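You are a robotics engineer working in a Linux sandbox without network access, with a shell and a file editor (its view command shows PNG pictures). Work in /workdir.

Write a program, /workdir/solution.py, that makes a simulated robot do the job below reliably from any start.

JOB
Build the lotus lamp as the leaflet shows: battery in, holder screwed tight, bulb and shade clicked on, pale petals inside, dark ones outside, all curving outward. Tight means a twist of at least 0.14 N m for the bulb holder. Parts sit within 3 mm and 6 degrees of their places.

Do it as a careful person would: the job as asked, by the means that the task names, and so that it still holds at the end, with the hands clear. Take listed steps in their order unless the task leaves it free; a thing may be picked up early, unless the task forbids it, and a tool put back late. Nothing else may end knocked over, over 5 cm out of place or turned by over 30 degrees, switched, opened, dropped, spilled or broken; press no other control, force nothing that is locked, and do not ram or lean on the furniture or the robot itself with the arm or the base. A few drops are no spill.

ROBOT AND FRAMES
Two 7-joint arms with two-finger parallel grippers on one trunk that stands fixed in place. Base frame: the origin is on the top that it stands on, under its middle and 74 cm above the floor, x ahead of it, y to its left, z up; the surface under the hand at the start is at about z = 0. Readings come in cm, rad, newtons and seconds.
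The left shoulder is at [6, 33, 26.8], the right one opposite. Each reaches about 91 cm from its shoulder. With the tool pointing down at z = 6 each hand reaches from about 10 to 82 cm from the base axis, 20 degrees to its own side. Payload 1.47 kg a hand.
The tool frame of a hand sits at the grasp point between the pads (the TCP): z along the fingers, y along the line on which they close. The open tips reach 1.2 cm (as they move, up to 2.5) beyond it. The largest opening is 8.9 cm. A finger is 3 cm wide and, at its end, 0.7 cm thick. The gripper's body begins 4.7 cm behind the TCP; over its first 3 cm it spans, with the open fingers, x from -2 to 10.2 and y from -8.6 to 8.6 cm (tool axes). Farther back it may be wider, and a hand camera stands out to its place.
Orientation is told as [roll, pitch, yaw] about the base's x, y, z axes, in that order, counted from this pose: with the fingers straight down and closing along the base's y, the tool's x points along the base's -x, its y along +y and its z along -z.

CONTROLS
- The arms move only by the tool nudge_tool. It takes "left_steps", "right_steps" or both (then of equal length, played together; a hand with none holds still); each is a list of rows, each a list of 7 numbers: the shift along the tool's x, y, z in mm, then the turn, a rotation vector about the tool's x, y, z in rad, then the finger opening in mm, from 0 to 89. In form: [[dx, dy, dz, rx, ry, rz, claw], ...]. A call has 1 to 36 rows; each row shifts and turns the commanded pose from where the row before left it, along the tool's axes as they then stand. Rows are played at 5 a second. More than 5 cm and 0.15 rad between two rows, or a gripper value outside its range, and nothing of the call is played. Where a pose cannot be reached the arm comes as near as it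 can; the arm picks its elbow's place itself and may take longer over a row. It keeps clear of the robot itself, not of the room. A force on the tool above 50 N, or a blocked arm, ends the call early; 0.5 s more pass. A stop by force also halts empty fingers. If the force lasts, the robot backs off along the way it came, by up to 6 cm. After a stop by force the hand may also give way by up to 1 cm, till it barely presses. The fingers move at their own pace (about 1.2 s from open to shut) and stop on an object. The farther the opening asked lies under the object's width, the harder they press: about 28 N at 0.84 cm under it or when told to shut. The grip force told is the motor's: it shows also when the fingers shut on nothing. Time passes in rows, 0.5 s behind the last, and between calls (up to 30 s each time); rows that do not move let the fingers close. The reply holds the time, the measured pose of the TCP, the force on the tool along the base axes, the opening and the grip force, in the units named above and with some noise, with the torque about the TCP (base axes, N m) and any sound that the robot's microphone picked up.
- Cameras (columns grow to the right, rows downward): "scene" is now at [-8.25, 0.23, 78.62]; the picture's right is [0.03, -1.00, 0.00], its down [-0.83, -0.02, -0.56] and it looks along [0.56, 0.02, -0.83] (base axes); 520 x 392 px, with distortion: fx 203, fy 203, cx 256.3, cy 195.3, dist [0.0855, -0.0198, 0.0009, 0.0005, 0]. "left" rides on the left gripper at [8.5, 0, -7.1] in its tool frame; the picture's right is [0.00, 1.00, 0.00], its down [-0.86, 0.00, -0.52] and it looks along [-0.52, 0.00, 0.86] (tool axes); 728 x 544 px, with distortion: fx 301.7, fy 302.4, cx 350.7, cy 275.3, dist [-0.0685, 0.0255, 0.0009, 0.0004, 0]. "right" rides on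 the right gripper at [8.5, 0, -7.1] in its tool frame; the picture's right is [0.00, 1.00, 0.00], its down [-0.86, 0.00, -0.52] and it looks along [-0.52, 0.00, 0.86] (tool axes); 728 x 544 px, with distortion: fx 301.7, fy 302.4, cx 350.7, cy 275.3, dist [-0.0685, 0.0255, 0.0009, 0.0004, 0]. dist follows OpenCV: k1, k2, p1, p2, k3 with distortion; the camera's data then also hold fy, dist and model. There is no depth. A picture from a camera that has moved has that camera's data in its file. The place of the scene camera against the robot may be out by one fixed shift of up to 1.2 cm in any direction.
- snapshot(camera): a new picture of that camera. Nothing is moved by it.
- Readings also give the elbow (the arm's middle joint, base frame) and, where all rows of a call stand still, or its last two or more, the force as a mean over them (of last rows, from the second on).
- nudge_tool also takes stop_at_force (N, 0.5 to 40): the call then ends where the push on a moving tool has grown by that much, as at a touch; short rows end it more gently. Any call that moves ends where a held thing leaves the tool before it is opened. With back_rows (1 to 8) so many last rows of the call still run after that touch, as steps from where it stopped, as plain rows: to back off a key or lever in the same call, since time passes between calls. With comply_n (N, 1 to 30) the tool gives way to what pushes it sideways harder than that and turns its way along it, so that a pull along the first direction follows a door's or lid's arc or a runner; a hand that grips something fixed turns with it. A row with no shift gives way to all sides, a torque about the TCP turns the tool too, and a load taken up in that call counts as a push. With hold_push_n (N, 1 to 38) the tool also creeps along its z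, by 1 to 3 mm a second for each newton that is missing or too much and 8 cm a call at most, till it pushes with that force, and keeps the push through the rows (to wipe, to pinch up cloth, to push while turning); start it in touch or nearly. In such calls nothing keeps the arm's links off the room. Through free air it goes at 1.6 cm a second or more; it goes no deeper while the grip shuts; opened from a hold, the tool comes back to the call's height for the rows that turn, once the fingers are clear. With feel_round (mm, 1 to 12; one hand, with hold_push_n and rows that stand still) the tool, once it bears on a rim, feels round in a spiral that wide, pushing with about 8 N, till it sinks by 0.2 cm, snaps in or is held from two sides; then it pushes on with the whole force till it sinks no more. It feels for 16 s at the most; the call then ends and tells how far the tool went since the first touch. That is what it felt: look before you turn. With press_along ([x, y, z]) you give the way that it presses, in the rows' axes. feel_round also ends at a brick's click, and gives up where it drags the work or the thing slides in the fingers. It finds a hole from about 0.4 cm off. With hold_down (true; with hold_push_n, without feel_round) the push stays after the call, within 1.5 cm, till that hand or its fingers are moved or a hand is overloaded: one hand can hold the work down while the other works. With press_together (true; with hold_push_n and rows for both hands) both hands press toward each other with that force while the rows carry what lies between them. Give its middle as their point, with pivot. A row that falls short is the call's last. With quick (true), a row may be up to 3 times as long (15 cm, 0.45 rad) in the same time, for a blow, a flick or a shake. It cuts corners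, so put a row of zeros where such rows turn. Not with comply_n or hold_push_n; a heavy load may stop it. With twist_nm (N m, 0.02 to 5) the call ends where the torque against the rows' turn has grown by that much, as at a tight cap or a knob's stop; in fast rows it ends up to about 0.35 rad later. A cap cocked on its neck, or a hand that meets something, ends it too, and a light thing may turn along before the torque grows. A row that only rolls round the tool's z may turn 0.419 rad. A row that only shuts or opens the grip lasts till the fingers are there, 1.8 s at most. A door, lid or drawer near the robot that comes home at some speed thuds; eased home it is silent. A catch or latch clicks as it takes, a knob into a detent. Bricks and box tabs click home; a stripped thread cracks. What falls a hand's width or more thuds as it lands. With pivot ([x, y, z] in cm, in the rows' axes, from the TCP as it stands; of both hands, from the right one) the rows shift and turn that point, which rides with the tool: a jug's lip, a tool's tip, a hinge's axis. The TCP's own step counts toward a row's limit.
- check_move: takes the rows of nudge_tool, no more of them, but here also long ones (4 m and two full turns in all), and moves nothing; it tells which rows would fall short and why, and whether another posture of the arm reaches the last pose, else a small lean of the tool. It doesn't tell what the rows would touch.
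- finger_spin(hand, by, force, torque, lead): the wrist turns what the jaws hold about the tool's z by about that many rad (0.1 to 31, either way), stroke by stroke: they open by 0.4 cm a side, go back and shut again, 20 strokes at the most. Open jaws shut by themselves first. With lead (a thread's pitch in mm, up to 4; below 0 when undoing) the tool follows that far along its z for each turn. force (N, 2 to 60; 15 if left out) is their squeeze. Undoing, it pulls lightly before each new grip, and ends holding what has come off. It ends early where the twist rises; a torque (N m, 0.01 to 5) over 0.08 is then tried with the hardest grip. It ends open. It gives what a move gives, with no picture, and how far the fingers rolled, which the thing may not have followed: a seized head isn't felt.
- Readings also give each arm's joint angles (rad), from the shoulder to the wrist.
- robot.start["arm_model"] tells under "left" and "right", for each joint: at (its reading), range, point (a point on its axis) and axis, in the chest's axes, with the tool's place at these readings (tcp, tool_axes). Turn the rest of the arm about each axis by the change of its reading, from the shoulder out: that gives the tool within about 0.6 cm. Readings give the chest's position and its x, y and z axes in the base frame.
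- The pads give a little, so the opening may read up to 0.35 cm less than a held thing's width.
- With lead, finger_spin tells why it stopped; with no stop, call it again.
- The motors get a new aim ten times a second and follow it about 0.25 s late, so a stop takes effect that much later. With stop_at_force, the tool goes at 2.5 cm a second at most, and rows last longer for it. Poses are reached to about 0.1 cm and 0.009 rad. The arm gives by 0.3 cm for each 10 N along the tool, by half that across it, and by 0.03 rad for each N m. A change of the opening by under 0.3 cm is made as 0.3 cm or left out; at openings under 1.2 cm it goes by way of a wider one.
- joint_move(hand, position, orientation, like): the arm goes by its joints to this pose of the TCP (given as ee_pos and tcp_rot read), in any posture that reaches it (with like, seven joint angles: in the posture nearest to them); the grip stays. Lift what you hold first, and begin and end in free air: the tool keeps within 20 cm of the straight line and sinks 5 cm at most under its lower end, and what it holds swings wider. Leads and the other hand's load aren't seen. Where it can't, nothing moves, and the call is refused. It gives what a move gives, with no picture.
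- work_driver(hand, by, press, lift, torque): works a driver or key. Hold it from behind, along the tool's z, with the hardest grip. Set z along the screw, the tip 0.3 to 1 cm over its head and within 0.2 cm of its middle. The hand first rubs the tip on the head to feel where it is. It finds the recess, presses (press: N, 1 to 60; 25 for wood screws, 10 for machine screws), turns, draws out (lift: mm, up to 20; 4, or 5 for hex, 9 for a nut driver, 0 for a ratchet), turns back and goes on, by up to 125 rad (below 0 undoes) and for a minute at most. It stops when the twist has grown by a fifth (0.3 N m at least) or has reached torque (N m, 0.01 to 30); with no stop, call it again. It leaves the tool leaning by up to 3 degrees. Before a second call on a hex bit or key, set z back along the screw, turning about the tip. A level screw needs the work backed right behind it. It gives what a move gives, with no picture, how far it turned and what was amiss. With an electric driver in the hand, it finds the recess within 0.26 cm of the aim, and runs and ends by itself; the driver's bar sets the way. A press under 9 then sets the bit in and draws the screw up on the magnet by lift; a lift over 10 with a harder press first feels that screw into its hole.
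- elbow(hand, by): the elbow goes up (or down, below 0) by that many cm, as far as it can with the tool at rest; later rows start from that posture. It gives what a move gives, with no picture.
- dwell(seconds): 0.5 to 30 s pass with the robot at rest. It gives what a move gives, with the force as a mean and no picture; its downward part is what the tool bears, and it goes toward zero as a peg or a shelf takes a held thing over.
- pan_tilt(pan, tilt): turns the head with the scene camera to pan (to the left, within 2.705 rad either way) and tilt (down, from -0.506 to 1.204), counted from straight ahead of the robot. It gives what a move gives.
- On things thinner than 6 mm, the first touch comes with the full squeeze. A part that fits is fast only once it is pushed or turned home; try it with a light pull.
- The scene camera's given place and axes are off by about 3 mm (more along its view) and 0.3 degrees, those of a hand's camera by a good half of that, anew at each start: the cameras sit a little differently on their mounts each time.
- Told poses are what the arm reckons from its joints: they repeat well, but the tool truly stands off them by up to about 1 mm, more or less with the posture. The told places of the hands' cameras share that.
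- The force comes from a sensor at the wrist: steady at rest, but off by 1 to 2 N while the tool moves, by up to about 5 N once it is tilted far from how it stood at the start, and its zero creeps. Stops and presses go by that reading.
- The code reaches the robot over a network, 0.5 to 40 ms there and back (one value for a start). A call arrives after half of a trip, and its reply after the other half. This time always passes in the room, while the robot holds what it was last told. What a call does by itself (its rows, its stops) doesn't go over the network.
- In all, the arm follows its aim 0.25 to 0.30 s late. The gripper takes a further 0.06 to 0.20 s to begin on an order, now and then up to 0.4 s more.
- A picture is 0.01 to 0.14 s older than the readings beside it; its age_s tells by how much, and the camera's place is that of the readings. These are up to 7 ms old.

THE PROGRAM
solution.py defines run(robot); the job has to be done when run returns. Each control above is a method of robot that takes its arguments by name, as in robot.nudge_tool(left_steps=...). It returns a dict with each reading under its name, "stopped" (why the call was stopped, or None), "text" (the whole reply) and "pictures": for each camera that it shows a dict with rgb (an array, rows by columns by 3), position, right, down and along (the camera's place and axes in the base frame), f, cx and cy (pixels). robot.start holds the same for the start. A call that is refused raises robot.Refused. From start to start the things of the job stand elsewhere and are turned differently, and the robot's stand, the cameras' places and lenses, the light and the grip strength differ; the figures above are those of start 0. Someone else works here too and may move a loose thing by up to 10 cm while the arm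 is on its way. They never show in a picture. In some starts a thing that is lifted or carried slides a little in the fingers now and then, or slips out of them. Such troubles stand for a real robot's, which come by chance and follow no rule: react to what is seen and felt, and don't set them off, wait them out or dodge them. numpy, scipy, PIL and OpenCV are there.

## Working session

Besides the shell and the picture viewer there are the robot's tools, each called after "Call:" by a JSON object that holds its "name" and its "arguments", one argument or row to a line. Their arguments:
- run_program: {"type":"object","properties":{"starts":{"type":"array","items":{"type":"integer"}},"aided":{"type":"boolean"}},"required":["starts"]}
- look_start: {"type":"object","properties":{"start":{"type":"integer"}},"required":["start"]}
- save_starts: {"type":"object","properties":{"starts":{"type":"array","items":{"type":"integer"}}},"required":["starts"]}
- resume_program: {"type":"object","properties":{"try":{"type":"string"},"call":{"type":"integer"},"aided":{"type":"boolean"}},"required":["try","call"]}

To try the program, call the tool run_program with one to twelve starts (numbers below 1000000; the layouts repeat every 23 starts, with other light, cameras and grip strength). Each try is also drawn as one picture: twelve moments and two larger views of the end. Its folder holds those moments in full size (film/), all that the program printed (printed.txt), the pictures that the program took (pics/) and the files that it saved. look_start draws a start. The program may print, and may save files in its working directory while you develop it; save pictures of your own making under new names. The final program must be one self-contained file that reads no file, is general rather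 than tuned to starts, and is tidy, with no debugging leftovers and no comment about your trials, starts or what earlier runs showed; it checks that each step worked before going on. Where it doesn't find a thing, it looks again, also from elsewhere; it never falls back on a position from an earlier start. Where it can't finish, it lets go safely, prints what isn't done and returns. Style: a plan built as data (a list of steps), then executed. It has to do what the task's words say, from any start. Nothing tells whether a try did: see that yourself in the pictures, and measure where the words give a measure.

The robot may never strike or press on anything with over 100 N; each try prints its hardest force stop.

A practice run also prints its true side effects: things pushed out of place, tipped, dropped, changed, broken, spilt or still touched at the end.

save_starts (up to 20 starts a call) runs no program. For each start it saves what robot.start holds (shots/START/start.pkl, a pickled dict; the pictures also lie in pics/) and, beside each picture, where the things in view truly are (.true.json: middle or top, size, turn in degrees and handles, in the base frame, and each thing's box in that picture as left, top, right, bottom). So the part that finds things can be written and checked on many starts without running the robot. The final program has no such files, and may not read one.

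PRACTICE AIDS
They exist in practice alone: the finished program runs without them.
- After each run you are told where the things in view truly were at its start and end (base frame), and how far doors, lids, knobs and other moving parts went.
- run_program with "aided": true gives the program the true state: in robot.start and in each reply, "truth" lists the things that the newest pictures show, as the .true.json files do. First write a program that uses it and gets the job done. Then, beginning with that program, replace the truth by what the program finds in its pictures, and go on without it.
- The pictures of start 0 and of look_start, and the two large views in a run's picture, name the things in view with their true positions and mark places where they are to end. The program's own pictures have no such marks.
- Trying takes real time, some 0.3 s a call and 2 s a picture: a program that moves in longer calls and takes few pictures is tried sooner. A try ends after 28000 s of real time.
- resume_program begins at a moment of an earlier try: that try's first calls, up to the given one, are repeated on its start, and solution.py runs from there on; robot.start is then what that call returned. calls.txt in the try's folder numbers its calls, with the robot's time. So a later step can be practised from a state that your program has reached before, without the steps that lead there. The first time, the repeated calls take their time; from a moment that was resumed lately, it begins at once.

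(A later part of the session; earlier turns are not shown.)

Call:
{"name": "run_program", "arguments": {
  "starts": [0,2,3,5,6,8,12,19],
  "aided": true
}}

```text
start 0: the program ran to its end; ended at 1611 s after 1074 calls; force stops 0; side effects: none; picture: runs/030_start0/film.png
truly, at the start (base frame, cm): battery pack middle [35.7, -37.6, 2.6], turned -76.0 degrees; pale lamp petal middle [56.4, -41.6, 1.2], turned 150.0 degrees; pale lamp petal middle [35.7, -19.8, 2.3], turned 24.0 degrees; pale lamp petal middle [48.1, -40.0, 1.3], turned 19.0 degrees; pale lamp petal middle [61.4, 6.6, 1.4], turned -147.0 degrees; pale lamp petal middle [60.9, -4.6, 1.4], turned -157.0 degrees; pale lamp petal middle [61.7, -19.1, 1.4], turned -15.0 degrees; pale lamp petal middle [51.2, -14.3, 2.2], turned -178.0 degrees; pale lamp petal middle [39.1, -25.9, 1.4], turned 10.0 degrees; dark lamp petal middle [51.2, 7.5, 2.8], turned 165.0 degrees; dark lamp petal middle [49.1, 22.7, 3.1], turned 54.0 degrees; dark lamp petal middle [52.4, 30.2, 3.2], turned 177.0 degrees; dark lamp petal middle [38.1, 20.0, 2.6], turned -15.0 degrees; dark lamp petal middle [41.9, 25.0, 7.1], turned 90.0 degrees; dark lamp petal middle [37.6, 41.6, 1.0], turned 47.0 degrees; dark lamp petal middle [32.1, 31.2, 1.8], turned 13.0 degrees
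truly, at the end (base frame, cm): pale lamp petal middle [48.1, -7.5, 8.6], turned -135.0 degrees; pale lamp petal middle [38.1, -3.3, 8.6], turned 90.0 degrees; pale lamp petal middle [39.8, -7.5, 8.6], turned 135.0 degrees; pale lamp petal middle [43.9, -9.2, 8.6], turned 180.0 degrees; pale lamp petal middle [44.0, 2.5, 8.6], turned 0.0 degrees; pale lamp petal middle [39.8, 0.9, 8.6], turned 45.0 degrees; pale lamp petal middle [49.8, -3.4, 8.6], turned -90.0 degrees; pale lamp petal middle [48.1, 0.8, 8.6], turned -45.0 degrees; dark lamp petal middle [52.8, 0.3, 9.1], turned -68.0 degrees; dark lamp petal middle [35.1, -7.0, 9.1], turned 112.0 degrees; dark lamp petal middle [40.3, 5.6, 9.1], turned 22.0 degrees; dark lamp petal middle [52.8, -7.0, 9.1], turned -113.0 degrees; dark lamp petal middle [47.6, -12.2, 9.1], turned -158.0 degrees; dark lamp petal middle [40.3, -12.2, 9.1], turned 157.0 degrees; dark lamp petal middle [47.7, 5.5, 9.1], turned -23.0 degrees; dark lamp petal middle [35.1, 0.4, 9.1], turned 67.0 degrees
20 steps 8 troubles  The lamp is built. RES end cpu88 mem274

start 2: the program ran to its end; ended at 964 s after 527 calls; force stops 0; side effects: none; picture: runs/030_start2/film.png
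truly, at the start (base frame, cm): battery pack middle [63.0, -26.2, 2.6], turned 26.0 degrees; pale lamp petal middle [28.4, -28.5, 1.1], turned 163.0 degrees; pale lamp petal middle [58.8, -43.6, 1.3], turned 109.0 degrees; pale lamp petal middle [63.3, -20.3, 1.1], turned 35.0 degrees; pale lamp petal middle [52.3, -32.7, 3.1], turned 172.0 degrees; pale lamp petal middle [52.7, -43.0, 1.9], turned 91.0 degrees; pale lamp petal middle [49.3, -36.0, 1.9], turned 93.0 degrees; pale lamp petal middle [32.2, -16.6, 1.4], turned -141.0 degrees; pale lamp petal middle [36.6, -38.7, 1.4], turned -178.0 degrees; dark lamp petal middle [60.3, 11.9, 4.5], turned 12.0 degrees; dark lamp petal middle [55.5, 42.2, 1.0], turned 23.0 degrees; dark lamp petal middle [41.3, 35.9, 2.3], turned 157.0 degrees; dark lamp petal middle [35.3, 11.5, 1.6], turned 81.0 degrees; dark lamp petal middle [35.0, 28.2, 2.9], turned -10.0 degrees; dark lamp petal middle [37.0, 31.1, 1.6], turned -98.0 degrees; dark lamp petal middle [33.7, 17.0, 7.1], turned 90.0 degrees
truly, at the end (base frame, cm): pale lamp petal middle [28.2, -28.5, 1.1], turned 162.0 degrees; pale lamp petal middle [58.8, -44.0, 1.1], turned 112.0 degrees; pale lamp petal middle [60.0, -15.6, 1.5], turned -9.0 degrees; pale lamp petal middle [52.3, -32.8, 3.1], turned 173.0 degrees; pale lamp petal middle [52.7, -43.4, 1.7], turned 89.0 degrees; pale lamp petal middle [49.3, -35.9, 1.8], turned 95.0 degrees; pale lamp petal middle [61.0, 25.5, 1.8], turned 160.0 degrees; pale lamp petal middle [36.6, -38.7, 1.4], turned -178.0 degrees; dark lamp petal middle [57.9, 25.9, 1.6], turned 162.0 degrees; dark lamp petal middle [55.5, 42.2, 1.0], turned 23.0 degrees; dark lamp petal middle [41.2, 36.0, 2.3], turned 158.0 degrees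; dark lamp petal middle [35.3, 11.5, 1.6], turned 81.0 degrees; dark lamp petal middle [35.0, 28.4, 2.9], turned -10.0 degrees; dark lamp petal middle [37.0, 31.0, 1.6], turned -98.0 degrees; dark lamp petal middle [33.7, 17.0, 7.1], turned 90.0 degrees; dark lamp petal middle [52.9, 9.6, 1.6], turned -145.0 degrees
5 steps 8 troubles  Not done: pale petal in socket 1, pale petal in socket 3, pa RES end cpu43 mem249

start 3: the program ran to its end; ended at 984 s after 597 calls; force stops 0; side effects: none; picture: runs/030_start3/film.png
truly, at the start (base frame, cm): battery pack middle [40.9, -12.5, 2.6], turned 70.0 degrees; pale lamp petal middle [35.8, -20.1, 3.1], turned -170.0 degrees; pale lamp petal middle [36.9, -41.1, 1.1], turned 18.0 degrees; pale lamp petal middle [61.1, -21.0, 1.2], turned -98.0 degrees; pale lamp petal middle [56.8, -4.5, 1.4], turned -75.0 degrees; pale lamp petal middle [56.6, -37.1, 1.2], turned -150.0 degrees; pale lamp petal middle [42.4, -35.6, 2.9], turned 138.0 degrees; pale lamp petal middle [61.3, -28.5, 1.2], turned 127.0 degrees; pale lamp petal middle [50.0, -27.3, 2.6], turned 109.0 degrees; dark lamp petal middle [45.6, 16.6, 1.6], turned -51.0 degrees; dark lamp petal middle [62.6, 32.4, 1.6], turned -174.0 degrees; dark lamp petal middle [38.8, 22.5, 2.4], turned -174.0 degrees; dark lamp petal middle [42.5, 24.5, 3.0], turned 110.0 degrees; dark lamp petal middle [32.4, 41.3, 1.6], turned 4.0 degrees; dark lamp petal middle [39.3, 36.0, 1.6], turned 171.0 degrees; dark lamp petal middle [33.1, 18.5, 2.3], turned 12.0 degrees
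truly, at the end (base frame, cm): pale lamp petal middle [35.8, -20.1, 3.1], turned -169.0 degrees; pale lamp petal middle [36.8, -41.2, 1.1], turned 18.0 degrees; pale lamp petal middle [61.2, -21.0, 1.2], turned -97.0 degrees; pale lamp petal middle [58.0, -9.9, 1.4], turned -75.0 degrees; pale lamp petal middle [56.6, -37.2, 1.1], turned -151.0 degrees; pale lamp petal middle [42.2, -35.4, 2.7], turned 139.0 degrees; pale lamp petal middle [61.4, -28.5, 1.2], turned 126.0 degrees; pale lamp petal middle [49.7, -27.3, 2.5], turned 110.0 degrees; dark lamp petal middle [52.0, 30.1, 2.7], turned -21.0 degrees; dark lamp petal middle [62.7, 32.4, 1.6], turned -174.0 degrees; dark lamp petal middle [39.0, 22.6, 2.4], turned -172.0 degrees; dark lamp petal middle [42.6, 24.7, 2.9], turned 109.0 degrees; dark lamp petal middle [32.4, 41.3, 1.6], turned 4.0 degrees; dark lamp petal middle [39.3, 36.0, 1.6], turned 171.0 degrees; dark lamp petal middle [32.9, 18.5, 2.3], turned 13.0 degrees; dark lamp petal middle [62.8, 21.6, 1.6], turned -101.0 degrees
3 steps 8 troubles  Not done: bulb clicked on, shade clicked on, pale petal in s RES end cpu97 mem299

start 5: the program ran to its end; ended at 798 s after 528 calls; force stops 0; side effects: none; picture: runs/030_start5/film.png
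truly, at the start (base frame, cm): battery pack middle [58.8, -41.7, 2.6], turned -178.0 degrees; pale lamp petal middle [57.8, -17.6, 1.4], turned -140.0 degrees; pale lamp petal middle [49.6, -24.4, 2.3], turned 134.0 degrees; pale lamp petal middle [32.1, -19.5, 1.4], turned -164.0 degrees; pale lamp petal middle [56.6, 0.1, 1.4], turned -168.0 degrees; pale lamp petal middle [40.4, -22.6, 1.4], turned -163.0 degrees; pale lamp petal middle [39.4, -42.3, 1.1], turned -163.0 degrees; pale lamp petal middle [29.8, -37.6, 1.1], turned 84.0 degrees; pale lamp petal middle [58.3, -30.9, 1.4], turned -115.0 degrees; dark lamp petal middle [62.2, 39.9, 1.0], turned -13.0 degrees; dark lamp petal middle [49.4, 18.9, 3.0], turned -176.0 degrees; dark lamp petal middle [55.4, 39.3, 1.4], turned -57.0 degrees; dark lamp petal middle [62.5, 3.4, 1.6], turned -133.0 degrees; dark lamp petal middle [41.9, 25.0, 7.1], turned 90.0 degrees; dark lamp petal middle [45.8, 13.9, 2.6], turned -119.0 degrees; dark lamp petal middle [27.1, 25.4, 1.1], turned 90.0 degrees
truly, at the end (base frame, cm): pale lamp petal middle [57.8, -17.6, 1.4], turned -140.0 degrees; pale lamp petal middle [49.6, -24.4, 2.3], turned 134.0 degrees; pale lamp petal middle [32.1, -19.5, 1.4], turned -164.0 degrees; pale lamp petal middle [59.1, 24.0, 1.4], turned -138.0 degrees; pale lamp petal middle [40.4, -22.6, 1.4], turned -163.0 degrees; pale lamp petal middle [39.4, -42.3, 1.1], turned -164.0 degrees; pale lamp petal middle [29.7, -37.6, 1.1], turned 84.0 degrees; pale lamp petal middle [58.3, -30.9, 1.4], turned -115.0 degrees; dark lamp petal middle [62.2, 39.9, 1.0], turned -13.0 degrees; dark lamp petal middle [49.0, 26.5, 2.4], turned -171.0 degrees; dark lamp petal middle [55.4, 39.4, 1.4],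 turned -56.0 degrees; dark lamp petal middle [62.5, 3.4, 1.6], turned -133.0 degrees; dark lamp petal middle [41.9, 25.0, 7.1], turned 90.0 degrees; dark lamp petal middle [45.8, 13.6, 2.5], turned -121.0 degrees; dark lamp petal middle [27.0, 25.4, 1.1], turned 90.0 degrees; dark lamp petal middle [40.6, 38.9, 1.2], turned -21.0 degrees
4 steps 8 troubles  Not done: shade clicked on, pale petal in socket 1, pale pet RES end cpu140 mem300

start 6: the program ran to its end; ended at 1698 s after 1238 calls; force stops 0; side effects: none; picture: runs/030_start6/film.png
truly, at the start (base frame, cm): battery pack middle [53.7, -14.3, 2.6], turned -28.0 degrees; pale lamp petal middle [59.3, -3.0, 1.4], turned 2.0 degrees; pale lamp petal middle [40.8, -22.6, 2.1], turned 159.0 degrees; pale lamp petal middle [46.6, -17.7, 2.3], turned -126.0 degrees; pale lamp petal middle [33.5, -15.2, 2.3], turned 47.0 degrees; pale lamp petal middle [44.0, -10.9, 1.4], turned 110.0 degrees; pale lamp petal middle [40.8, -33.5, 2.2], turned 58.0 degrees; pale lamp petal middle [55.6, -40.4, 1.0], turned -76.0 degrees; pale lamp petal middle [48.1, -37.6, 1.1], turned -173.0 degrees; dark lamp petal middle [49.1, 36.8, 2.5], turned 128.0 degrees; dark lamp petal middle [59.7, 24.9, 2.2], turned 158.0 degrees; dark lamp petal middle [58.9, 41.7, 1.6], turned 12.0 degrees; dark lamp petal middle [64.8, 10.6, 1.1], turned -1.0 degrees; dark lamp petal middle [53.6, 27.7, 3.1], turned -149.0 degrees; dark lamp petal middle [37.2, 25.2, 2.5], turned 94.0 degrees; dark lamp petal middle [32.4, 29.7, 2.7], turned -100.0 degrees
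truly, at the end (base frame, cm): pale lamp petal middle [44.1, 7.9, 8.6], turned 0.0 degrees; pale lamp petal middle [44.0, -3.9, 8.6], turned 180.0 degrees; pale lamp petal middle [48.2, -2.2, 8.6], turned -135.0 degrees; pale lamp petal middle [38.2, 2.0, 8.6], turned 90.0 degrees; pale lamp petal middle [49.9, 2.0, 8.6], turned -90.0 degrees; pale lamp petal middle [48.2, 6.1, 8.6], turned -45.0 degrees; pale lamp petal middle [39.9, 6.2, 8.6], turned 45.0 degrees; pale lamp petal middle [39.9, -2.1, 8.6], turned 135.0 degrees; dark lamp petal middle [35.1, -1.6, 9.1], turned 112.0 degrees; dark lamp petal middle [40.4, 10.9, 9.1], turned 22.0 degrees; dark lamp petal middle [35.2, 5.7, 9.1], turned 67.0 degrees; dark lamp petal middle [65.0, 10.6, 1.0], turned -3.0 degrees; dark lamp petal middle [52.9, 5.6, 9.1], turned -68.0 degrees; dark lamp petal middle [40.3, -6.9, 9.1], turned 157.0 degrees; dark lamp petal middle [47.7, 10.9, 9.1], turned -23.0 degrees; dark lamp petal middle [47.7, -6.9, 9.1], turned -158.0 degrees
20 steps 10 troubles  Not done: dark petal in socket 8. RES end cpu107 mem276

start 8: the program ran to its end; ended at 1215 s after 724 calls; force stops 1, the hardest at 52 N; side effects: none; picture: runs/030_start8/film.png
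truly, at the start (base frame, cm): battery pack middle [48.0, -21.4, 2.6], turned -84.0 degrees; pale lamp petal middle [47.0, -26.9, 2.2], turned -135.0 degrees; pale lamp petal middle [47.6, -40.1, 0.7], turned 87.0 degrees; pale lamp petal middle [62.3, -14.2, 1.4], turned -18.0 degrees; pale lamp petal middle [36.1, -36.5, 1.2], turned 25.0 degrees; pale lamp petal middle [62.1, 2.1, 1.3], turned 30.0 degrees; pale lamp petal middle [50.6, -13.0, 1.4], turned -93.0 degrees; pale lamp petal middle [57.7, -6.9, 1.4], turned 88.0 degrees; pale lamp petal middle [30.1, -29.2, 1.8], turned 37.0 degrees; dark lamp petal middle [37.8, 17.4, 2.3], turned 66.0 degrees; dark lamp petal middle [46.4, 23.5, 3.2], turned 102.0 degrees; dark lamp petal middle [47.4, 44.7, 1.0], turned 18.0 degrees; dark lamp petal middle [53.5, 38.7, 3.2], turned 67.0 degrees; dark lamp petal middle [40.8, 23.6, 3.0], turned -175.0 degrees; dark lamp petal middle [33.8, 41.6, 1.6], turned 50.0 degrees; dark lamp petal middle [25.2, 34.9, 1.0], turned 133.0 degrees
truly, at the end (base frame, cm): pale lamp petal middle [47.0, -26.9, 2.2], turned -136.0 degrees; pale lamp petal middle [47.6, -40.3, 0.7], turned 88.0 degrees; pale lamp petal middle [62.3, -14.2, 1.4], turned -18.0 degrees; pale lamp petal middle [36.1, -36.6, 1.2], turned 24.0 degrees; pale lamp petal middle [59.3, 14.4, 1.5], turned 138.0 degrees; pale lamp petal middle [59.9, -0.6, 1.5], turned -11.0 degrees; pale lamp petal middle [57.8, -28.2, 1.4], turned 28.0 degrees; pale lamp petal middle [29.4, -29.3, 1.1], turned 35.0 degrees; dark lamp petal middle [37.7, 17.2, 1.6], turned 70.0 degrees; dark lamp petal middle [46.5, 23.7, 3.1], turned 99.0 degrees; dark lamp petal middle [47.3, 44.8, 1.0], turned 18.0 degrees; dark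 lamp petal middle [53.8, 38.7, 3.2], turned 66.0 degrees; dark lamp petal middle [40.4, 23.8, 2.3], turned -176.0 degrees; dark lamp petal middle [33.8, 41.6, 1.6], turned 50.0 degrees; dark lamp petal middle [25.3, 34.9, 1.0], turned 133.0 degrees; dark lamp petal middle [28.0, 26.3, 1.3], turned 80.0 degrees
5 steps 13 troubles  Not done: pale petal in socket 1, pale petal in socket 3, pa RES end cpu102 mem278

start 12: the program ran to its end; ended at 1465 s after 1010 calls; force stops 0; side effects: none; picture: runs/030_start12/film.png
truly, at the start (base frame, cm): battery pack middle [40.7, -32.9, 2.6], turned -43.0 degrees; pale lamp petal middle [39.8, -11.9, 1.5], turned 57.0 degrees; pale lamp petal middle [41.3, -23.1, 2.1], turned 148.0 degrees; pale lamp petal middle [47.8, -36.5, 1.2], turned -20.0 degrees; pale lamp petal middle [51.1, -10.6, 1.4], turned -95.0 degrees; pale lamp petal middle [59.1, -3.3, 1.4], turned 115.0 degrees; pale lamp petal middle [27.5, -28.6, 1.2], turned -123.0 degrees; pale lamp petal middle [30.3, -24.5, 1.6], turned 92.0 degrees; pale lamp petal middle [55.3, -40.0, 0.9], turned -88.0 degrees; dark lamp petal middle [59.3, 12.3, 1.5], turned 106.0 degrees; dark lamp petal middle [52.4, 12.1, 2.3], turned -175.0 degrees; dark lamp petal middle [60.0, 46.6, 1.0], turned -34.0 degrees; dark lamp petal middle [54.1, 26.3, 2.7], turned -151.0 degrees; dark lamp petal middle [41.9, 30.0, 7.1], turned 90.0 degrees; dark lamp petal middle [41.1, 36.7, 2.5], turned 132.0 degrees; dark lamp petal middle [38.0, 19.8, 2.6], turned -45.0 degrees
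truly, at the end (base frame, cm): pale lamp petal middle [44.1, 7.8, 8.6], turned 0.0 degrees; pale lamp petal middle [44.0, -3.9, 8.6], turned 180.0 degrees; pale lamp petal middle [48.2, -2.2, 8.6], turned -135.0 degrees; pale lamp petal middle [49.9, 1.9, 8.6], turned -90.0 degrees; pale lamp petal middle [38.2, 2.0, 8.6], turned 90.0 degrees; pale lamp petal middle [48.2, 6.1, 8.6], turned -45.0 degrees; pale lamp petal middle [39.9, 6.1, 8.6], turned 45.0 degrees; pale lamp petal middle [39.9, -2.2, 8.6], turned 135.0 degrees; dark lamp petal middle [40.4, 10.9, 9.1], turned 22.0 degrees; dark lamp petal middle [52.9, -1.7, 9.1], turned -113.0 degrees; dark lamp petal middle [40.3, -6.9, 9.1], turned 157.0 degrees; dark lamp petal middle [35.1, -1.7, 9.1], turned 112.0 degrees; dark lamp petal middle [52.9, 5.6, 9.1], turned -68.0 degrees; dark lamp petal middle [47.6, -6.9, 9.1], turned -158.0 degrees; dark lamp petal middle [47.7, 10.8, 9.1], turned -23.0 degrees; dark lamp petal middle [35.2, 5.7, 9.1], turned 67.0 degrees
20 steps 7 troubles  The lamp is built. RES end cpu108 mem296

start 19: the program ran to its end; ended at 1132 s after 645 calls; force stops 0; side effects: none; picture: runs/030_start19/film.png
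truly, at the start (base frame, cm): battery pack middle [34.1, -47.2, 1.5], turned -177.0 degrees; pale lamp petal middle [57.8, -42.7, 2.1], turned -116.0 degrees; pale lamp petal middle [38.8, -15.9, 2.2], turned 153.0 degrees; pale lamp petal middle [58.5, -10.2, 1.5], turned 106.0 degrees; pale lamp petal middle [42.0, -35.5, 2.2], turned 25.0 degrees; pale lamp petal middle [53.7, -36.0, 2.4], turned -47.0 degrees; pale lamp petal middle [47.8, -34.8, 2.2], turned -84.0 degrees; pale lamp petal middle [53.5, -26.3, 1.9], turned -98.0 degrees; pale lamp petal middle [63.2, -39.8, 1.0], turned -103.0 degrees; dark lamp petal middle [51.8, 8.3, 1.6], turned -156.0 degrees; dark lamp petal middle [35.3, 13.7, 2.5], turned 79.0 degrees; dark lamp petal middle [57.9, 37.1, 1.5], turned -112.0 degrees; dark lamp petal middle [59.1, -5.3, 2.1], turned -176.0 degrees; dark lamp petal middle [59.1, 15.7, 3.4], turned 172.0 degrees; dark lamp petal middle [40.5, 26.3, 2.3], turned 17.0 degrees; dark lamp petal middle [26.9, 29.6, 1.2], turned 11.0 degrees
truly, at the end (base frame, cm): pale lamp petal middle [57.7, -42.6, 2.1], turned -116.0 degrees; pale lamp petal middle [60.2, -17.6, 1.5], turned -12.0 degrees; pale lamp petal middle [58.8, -10.2, 1.4], turned 105.0 degrees; pale lamp petal middle [42.0, -35.4, 2.2], turned 25.0 degrees; pale lamp petal middle [53.9, -35.9, 2.3], turned -48.0 degrees; pale lamp petal middle [47.8, -34.5, 2.1], turned -87.0 degrees; pale lamp petal middle [53.4, -26.5, 1.8], turned -95.0 degrees; pale lamp petal middle [63.5, -39.8, 0.9], turned -102.0 degrees; dark lamp petal middle [51.8, 8.3, 1.6], turned -156.0 degrees; dark lamp petal middle [35.3, 13.5, 2.4], turned 81.0 degrees; dark lamp petal middle [57.9, 37.1, 1.5], turned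 -112.0 degrees; dark lamp petal middle [59.2, -4.9, 2.1], turned -174.0 degrees; dark lamp petal middle [56.0, 16.3, 1.7], turned 174.0 degrees; dark lamp petal middle [40.3, 26.3, 2.2], turned 16.0 degrees; dark lamp petal middle [26.8, 29.6, 1.2], turned 10.0 degrees; dark lamp petal middle [55.8, 26.2, 2.4], turned -71.0 degrees
5 steps 12 troubles  Not done: pale petal in socket 1, pale petal in socket 3, pa RES end cpu62 mem278
```

```bash
cd /workdir; ls; wc -l src/*.py; ls runs | tail -12
```

```text
__pycache__
dev
mk.sh
mont.py
pics
runs
shots
solution.py
src
start0
tr.py
v
   108 src/00_head.py
   419 src/10_arms.py
   118 src/20_shapes.py
   201 src/30_views.py
   114 src/35_base.py
   162 src/40_kinds.py
   307 src/45_find.py
   139 src/50_bench.py
   261 src/60_hands.py
   237 src/70_plan.py
  2066 total
026_start4
027_start4
028_start1
029_start1
030_start0
030_start12
030_start19
030_start2
030_start3
030_start5
030_start6
030_start8
```

```bash
cd /workdir; for s in 2 8 19; do echo "#### $s"; grep -E "====|!!!!" runs/030_start$s/log.txt | cut -c1-220; done
```

```text
#### 2
RES ==== battery in t57.9 n51 cpu15
RES ==== holder screwed tight t154.2 n100 cpu18
RES ==== bulb clicked on t284.1 n134 cpu19
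RES ==== shade clicked on t353.3 n189 cpu20
RES ==== pale petal in socket 1 t465.7 n266 cpu28
RES !!!! Trouble the pale petal does not go in
RES !!!! Trouble the pale petal does not go in
RES !!!! Trouble the pale petal does not go in
RES !!!! Trouble the pale petal does not go in
RES !!!! Trouble the pale petal does not go in
RES !!!! Trouble the pale petal does not go in
RES !!!! Trouble the pale petal does not go in
RES !!!! Trouble the pale petal does not go in
#### 8
RES ==== battery in t59.8 n54 cpu16
RES ==== holder screwed tight t118.7 n87 cpu17
RES ==== bulb clicked on t248.3 n121 cpu17
RES !!!! Changed the bulb is not where it was
RES !!!! Missing no bulb can be grasped
RES !!!! Missing no bulb can be grasped
RES !!!! Missing no bulb can be grasped
RES !!!! Missing no bulb can be grasped
RES ==== shade clicked on t636.6 n405 cpu85
RES ==== pale petal in socket 1 t707.9 n460 cpu89
RES !!!! Trouble the pale petal does not go in
RES !!!! Trouble the pale petal does not go in
RES !!!! Trouble the pale petal does not go in
RES !!!! Trouble the pale petal does not go in
RES !!!! Trouble the pale petal does not go in
RES !!!! Trouble the pale petal does not go in
RES !!!! Trouble the pale petal does not go in
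RES !!!! Trouble the pale petal does not go in
#### 19
RES ==== battery in t58.1 n52 cpu21
RES ==== holder screwed tight t171.1 n117 cpu25
RES !!!! Trouble the holder has slipped out of the right hand
RES ==== bulb clicked on t326.4 n168 cpu28
RES !!!! Trouble the bulb keeps sliding in the fingers
RES !!!! Trouble the bulb in the right hand is not to be made out
RES !!!! Trouble the bulb in the right hand is not to be made out
RES ==== shade clicked on t527.6 n306 cpu37
RES ==== pale petal in socket 1 t636.3 n384 cpu46
RES !!!! Trouble the pale petal does not go in
RES !!!! Trouble the pale petal does not go in
RES !!!! Trouble the pale petal does not go in
RES !!!! Trouble the pale petal does not go in
RES !!!! Trouble the pale petal does not go in
RES !!!! Trouble the pale petal does not go in
RES !!!! Trouble the pale petal does not go in
RES !!!! Trouble the pale petal does not go in
```

```bash
cd /workdir; cat src/70_plan.py
```

```text
# ---------------------------------------------------------------------------- the plan

@dataclass(eq=False)
class Step:
    """One part to fit. Heights are counted from its seat."""
    title: str
    kind: Kind
    seat: np.ndarray          # the part's pose when it is home, in the frame of the lamp's base
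    rim: float                # the height at which it meets its place
    rest: float               # the height down to which it is lowered
    finish: str               # what is then done to it
    standoff: float = 0.0     # how far outside of its place it comes down, to pass the parts that are there


PLAN = [Step('battery in', BATTERY_KIND, shift(z=2.9), 2.3, 0.6, 'drop_in'),
        Step('holder screwed tight', HOLDER_KIND, shift(z=4.05), 2.3, 0.64, 'screw'),
        Step('bulb clicked on', BULB_KIND, shift(z=7.15), 0.8, 0.1, 'click'),
        Step('shade clicked on', SHADE_KIND, shift(z=7.0), 1.0, 0.1, 'click')]
PLAN += [Step(f'{kind.name} in socket {k + 1}', kind, SOCKETS[kind.shape][k] @ shift(z=-1.78), 1.78, 0.0, 'leave', standoff)
         for kind, standoff in ((PALE_KIND, 0.0), (DARK_KIND, 2.0)) for k in (0, 2, 4, 6, 1, 3, 5, 7)]

ATTEMPTS = 9
TIGHT = 0.2                   # N m
LIGHT, FIRM = 3, 28           # N


class Builder:
    """Carries out the plan's steps and checks each."""

    def __init__(self, robot):
        self.body = Body(robot)
        self.bench = Bench(self.body)
        self.fetcher = Fetcher(self.bench)
        self.done = {}

    def carry_out(self, step):
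        """Tries the step until it has worked; whether it has."""
        trouble = None
        for attempt in range(ATTEMPTS):
            try:
                if trouble:
                    self.recover(trouble, attempt)
                arm = self.fetcher.fetch(Thing(step.kind, self.bench.base @ step.seat))
                self.lower(arm, step, self.bring(arm, step))
                self.note_fitted(step, getattr(self, step.finish)(arm, step))
                return True
            except Trouble as error:
                trouble = error
                print(f'{step.title}: {trouble}')
        return False

    def note_fitted(self, step, thing):
        self.bench.loose.remove(thing)
        thing.pose = self.bench.base @ step.seat
        self.bench.fitted.append(thing)
        self.bench.update()
        self.done[step] = thing

    def stand_back(self):
        """Takes the hands back from what they are at, and returns the spots where a part was lost."""
        spots = []
        for arm in self.bench.arms:
            arm.target = arm.pose
            if arm.held and not arm.holds:
                arm.held = None
                spots.append(arm.pose[:3, 3])
        for arm in sorted(self.bench.arms, key=lambda arm: bool(arm.held)):
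            if not arm.held and arm.holds:
                arm.grip(arm.width + 1.2)
            if arm.room(arm.joints[None])[0] < 1.5:
                arm.ease(arm.pose @ shift(z=-8))
        return spots

    def recover(self, trouble, attempt):
        """Gets the hands clear and finds out afresh what the trouble has put in doubt."""
        for spot in self.stand_back() + ([trouble.spot] if isinstance(trouble, Changed) else []):
            self.bench.search(spot)
        if isinstance(trouble, Missing):
            self.bench.survey(30 + 3 * (attempt % 2), 2 * attempt - 2)
        for arm in self.bench.arms:
            if arm.held and attempt % 3 == 0:
                self.fetcher.put_down(arm)
            elif arm.held and arm.grasp.by_end:
                self.fetcher.show(arm)

    def tool_over(self, arm, seat, height, standoff=0.0):
        return self.bench.base @ seat @ shift(0, standoff, height) @ inverse(arm.held.pose)

    def bring(self, arm, step):
        """Carries the part to just over its place; returns the seat, turned as suits the arm."""
        bench = self.bench
        seats = [step.seat @ turn(EZ, angle) for angle in ([0] if step.kind.is_petal else np.arange(0, 6.2, 0.5))]
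        top = max([thing.points[:, 2].max() for thing in bench.fitted] + [6])
        heights = [top + 2 - step.seat[2, 3]] + [8, 5.5] * (step.standoff > 0)
        options = list(itertools.product(heights, seats))
        for least in (0.42, 0.25, 0.15):
            arm.other.rest()
            paths = [[self.tool_over(arm, seat, height, step.standoff), self.tool_over(arm, seat, 0)] for height, seat in options]
            best = arm.choose(paths, [-0.2 * height for height, _ in options])
            if best is None:
                raise Trouble(f'the {arm.name} hand finds no way to the lamp')
            seat, near = options[best][1], step.rim + 1.2
            if arm.steady(arm.look(), least):
                arm.slide(self.tool_over(arm, seat, near, step.standoff), self.tool_over(arm, seat, near), step=2, must=True)
                view = arm.look()
                if arm.steady(view, least):
                    bench.follow_base(view.behind([Thing(step.kind, arm.pose @ arm.held.pose)]))
                    return seat
                arm.slide(self.tool_over(arm, seat, near, step.standoff), paths[best][0], step=2, must=True)
            self.fetcher.show(arm)
        raise Trouble(f'the {step.kind.name} keeps sliding in the fingers')

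    def lower(self, arm, step, seat):
        """Lets the part down into its place, feeling round for it if it lands on the rim."""
        def too_high():
            arm.check()
            return (inverse(self.bench.base @ seat) @ arm.pose @ arm.held.pose)[2, 3] > step.rest + 0.4

        arm.ease(self.tool_over(arm, seat, step.rim + 0.9))
        arm.slide(self.tool_over(arm, seat, step.rim + 0.5))
        arm.bear(self.tool_over(arm, seat, step.rest - 0.45), LIGHT)
        if too_high():
            arm.feel_round()
        if too_high():
            self.lift_out(arm, step, seat, 'does not go in')

    def lift_out(self, arm, step, seat, fault):
        """Gives up this attempt, with the part in hand and clear of the lamp."""
        arm.ease(shift(z=step.rim + 1.2) @ arm.target, 0.7)
        above = self.tool_over(arm, seat, step.rim + 1.2, step.standoff)
        arm.slide(above, shift(z=9) @ above, step=2)
        raise Trouble(f'the {step.kind.name} {fault}')

    def look_back(self, arm, thing):
        """Takes the open hand back from the part, and returns its view of it."""
        arm.ease(arm.target @ shift(z=-5))
        arm.slide(shift(z=4) @ arm.target, opening=FULL_OPEN)
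        view = arm.look()
        self.bench.follow_base(view.behind([thing]))
        return view

    def touch(self, arm, step, force):
        """Presses the part with the shut fingertips, and returns how far above its seat it then is."""
        top = self.bench.base @ step.seat @ shift(z=step.kind.shape.points[:, 2].max())
        on_top = aim(-EZ, arm.pose[:3, 0], top[:3, 3]) @ shift(z=-tip_reach(0))
        arm.slide(shift(z=step.rim + 1.2) @ on_top, step=1.5, must=True)
        arm.grip(0)
        arm.bear(shift(z=-0.8) @ on_top, force, straight=force > LIGHT)
        height = arm.pose[2, 3] - on_top[2, 3]
        arm.slide(shift(z=1) @ on_top, step=0.4)
        arm.slide(shift(z=step.rim + 3) @ on_top)
        arm.grip(step.kind.width + 2)
        return height

    def take_back(self, arm, step, thing, height, fault):
        """Takes a part that isn't fitted as it should be off its place again."""
        if height > -0.5:
            thing.pose = aim(EZ, -arm.pose[:3, 0], (self.bench.base @ step.seat)[:3, 3] + max(height, 0) * EZ)
            goal = thing.pose @ min(step.kind.end_grasps(), key=lambda end: apart(thing.pose @ end, arm.pose)[1])
            arm.feel(goal, 4)
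            if step.kind is HOLDER_KIND:
                self.spin(arm, -1)
            if self.fetcher.squeeze(arm, step.kind, step.kind.width):
                self.bench.loose.remove(thing)
                arm.held = Thing(step.kind, inverse(goal) @ thing.pose)
                self.lift_out(arm, step, inverse(self.bench.base) @ thing.pose, fault)
        raise Changed(f'the {step.kind.name} {fault}', thing.middle)

    def spin(self, arm, way):
        """Turns the holder on until it is tight, or off until it is free; whether it came to that."""
        replies = (self.body.call('finger_spin', hand=arm.name, by=11 * way, force=25, lead=2 * way,
                                  torque=TIGHT if way > 0 else 3 * TIGHT) for _ in range(4))
        ended = any('torque asked' in str(reply['stopped']) if way > 0 else arm.grip_force > 5 for reply in replies)
        arm.target, arm.opening = arm.pose, arm.width
        return ended

    def drop_in(self, arm, step):
        thing = self.bench.release(arm)
        self.look_back(arm, thing)
        height = self.touch(arm, step, LIGHT)
        if abs(height) > 0.3:
            self.take_back(arm, step, thing, height, 'is not at its height')
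        return thing

    def screw(self, arm, step):
        thing = self.bench.release(arm)
        tight = self.spin(arm, 1)
        self.look_back(arm, thing)
        height = self.touch(arm, step, LIGHT)
        if abs(height) > 0.3 or not tight:
            self.take_back(arm, step, thing, height, 'does not come tight at its height')
        return thing

    def click(self, arm, step):
        thing, snaps = self.bench.release(arm), self.body.snaps
        self.look_back(arm, thing)
        for _ in range(3):
            height = self.touch(arm, step, FIRM)
            if self.body.snaps > snaps:
                return thing
            if abs(height) > 0.4:
                break
        self.take_back(arm, step, thing, height, 'does not click')

    def leave(self, arm, step):
        thing = self.bench.release(arm)
        if not self.in_place(step, [self.look_back(arm, thing)]):
            raise Changed(f'the {step.kind.name} does not stand in its socket', thing.middle)
        return thing

    def in_place(self, step, views):
        home = Thing(step.kind, self.bench.base @ step.seat)
        seen = settle(home, views, (10, 6, 4, 2, 2), (0.2, 0.05))
        return seen.support > 0.25 and filled(seen, views)[1] > 0.5 and np.linalg.norm(seen.middle - home.middle) < 0.8

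    def stand_down(self):
        """Leaves the hands empty and clear of the lamp."""
        self.stand_back()
        for arm in self.bench.arms:
            if arm.held:
                self.fetcher.put_down(arm)
            arm.rest()


def run(robot):
    builder = Builder(robot)
    try:
        builder.bench.locate()
        builder.bench.survey()
        for step in PLAN:
            if step not in builder.done and not builder.carry_out(step):
                break
        builder.stand_down()
    except Trouble as trouble:
        print(trouble)
    left = [step.title for step in PLAN if step not in builder.done]
    print(f'Not done: {", ".join(left)}.' if left else 'The lamp is built.')
```

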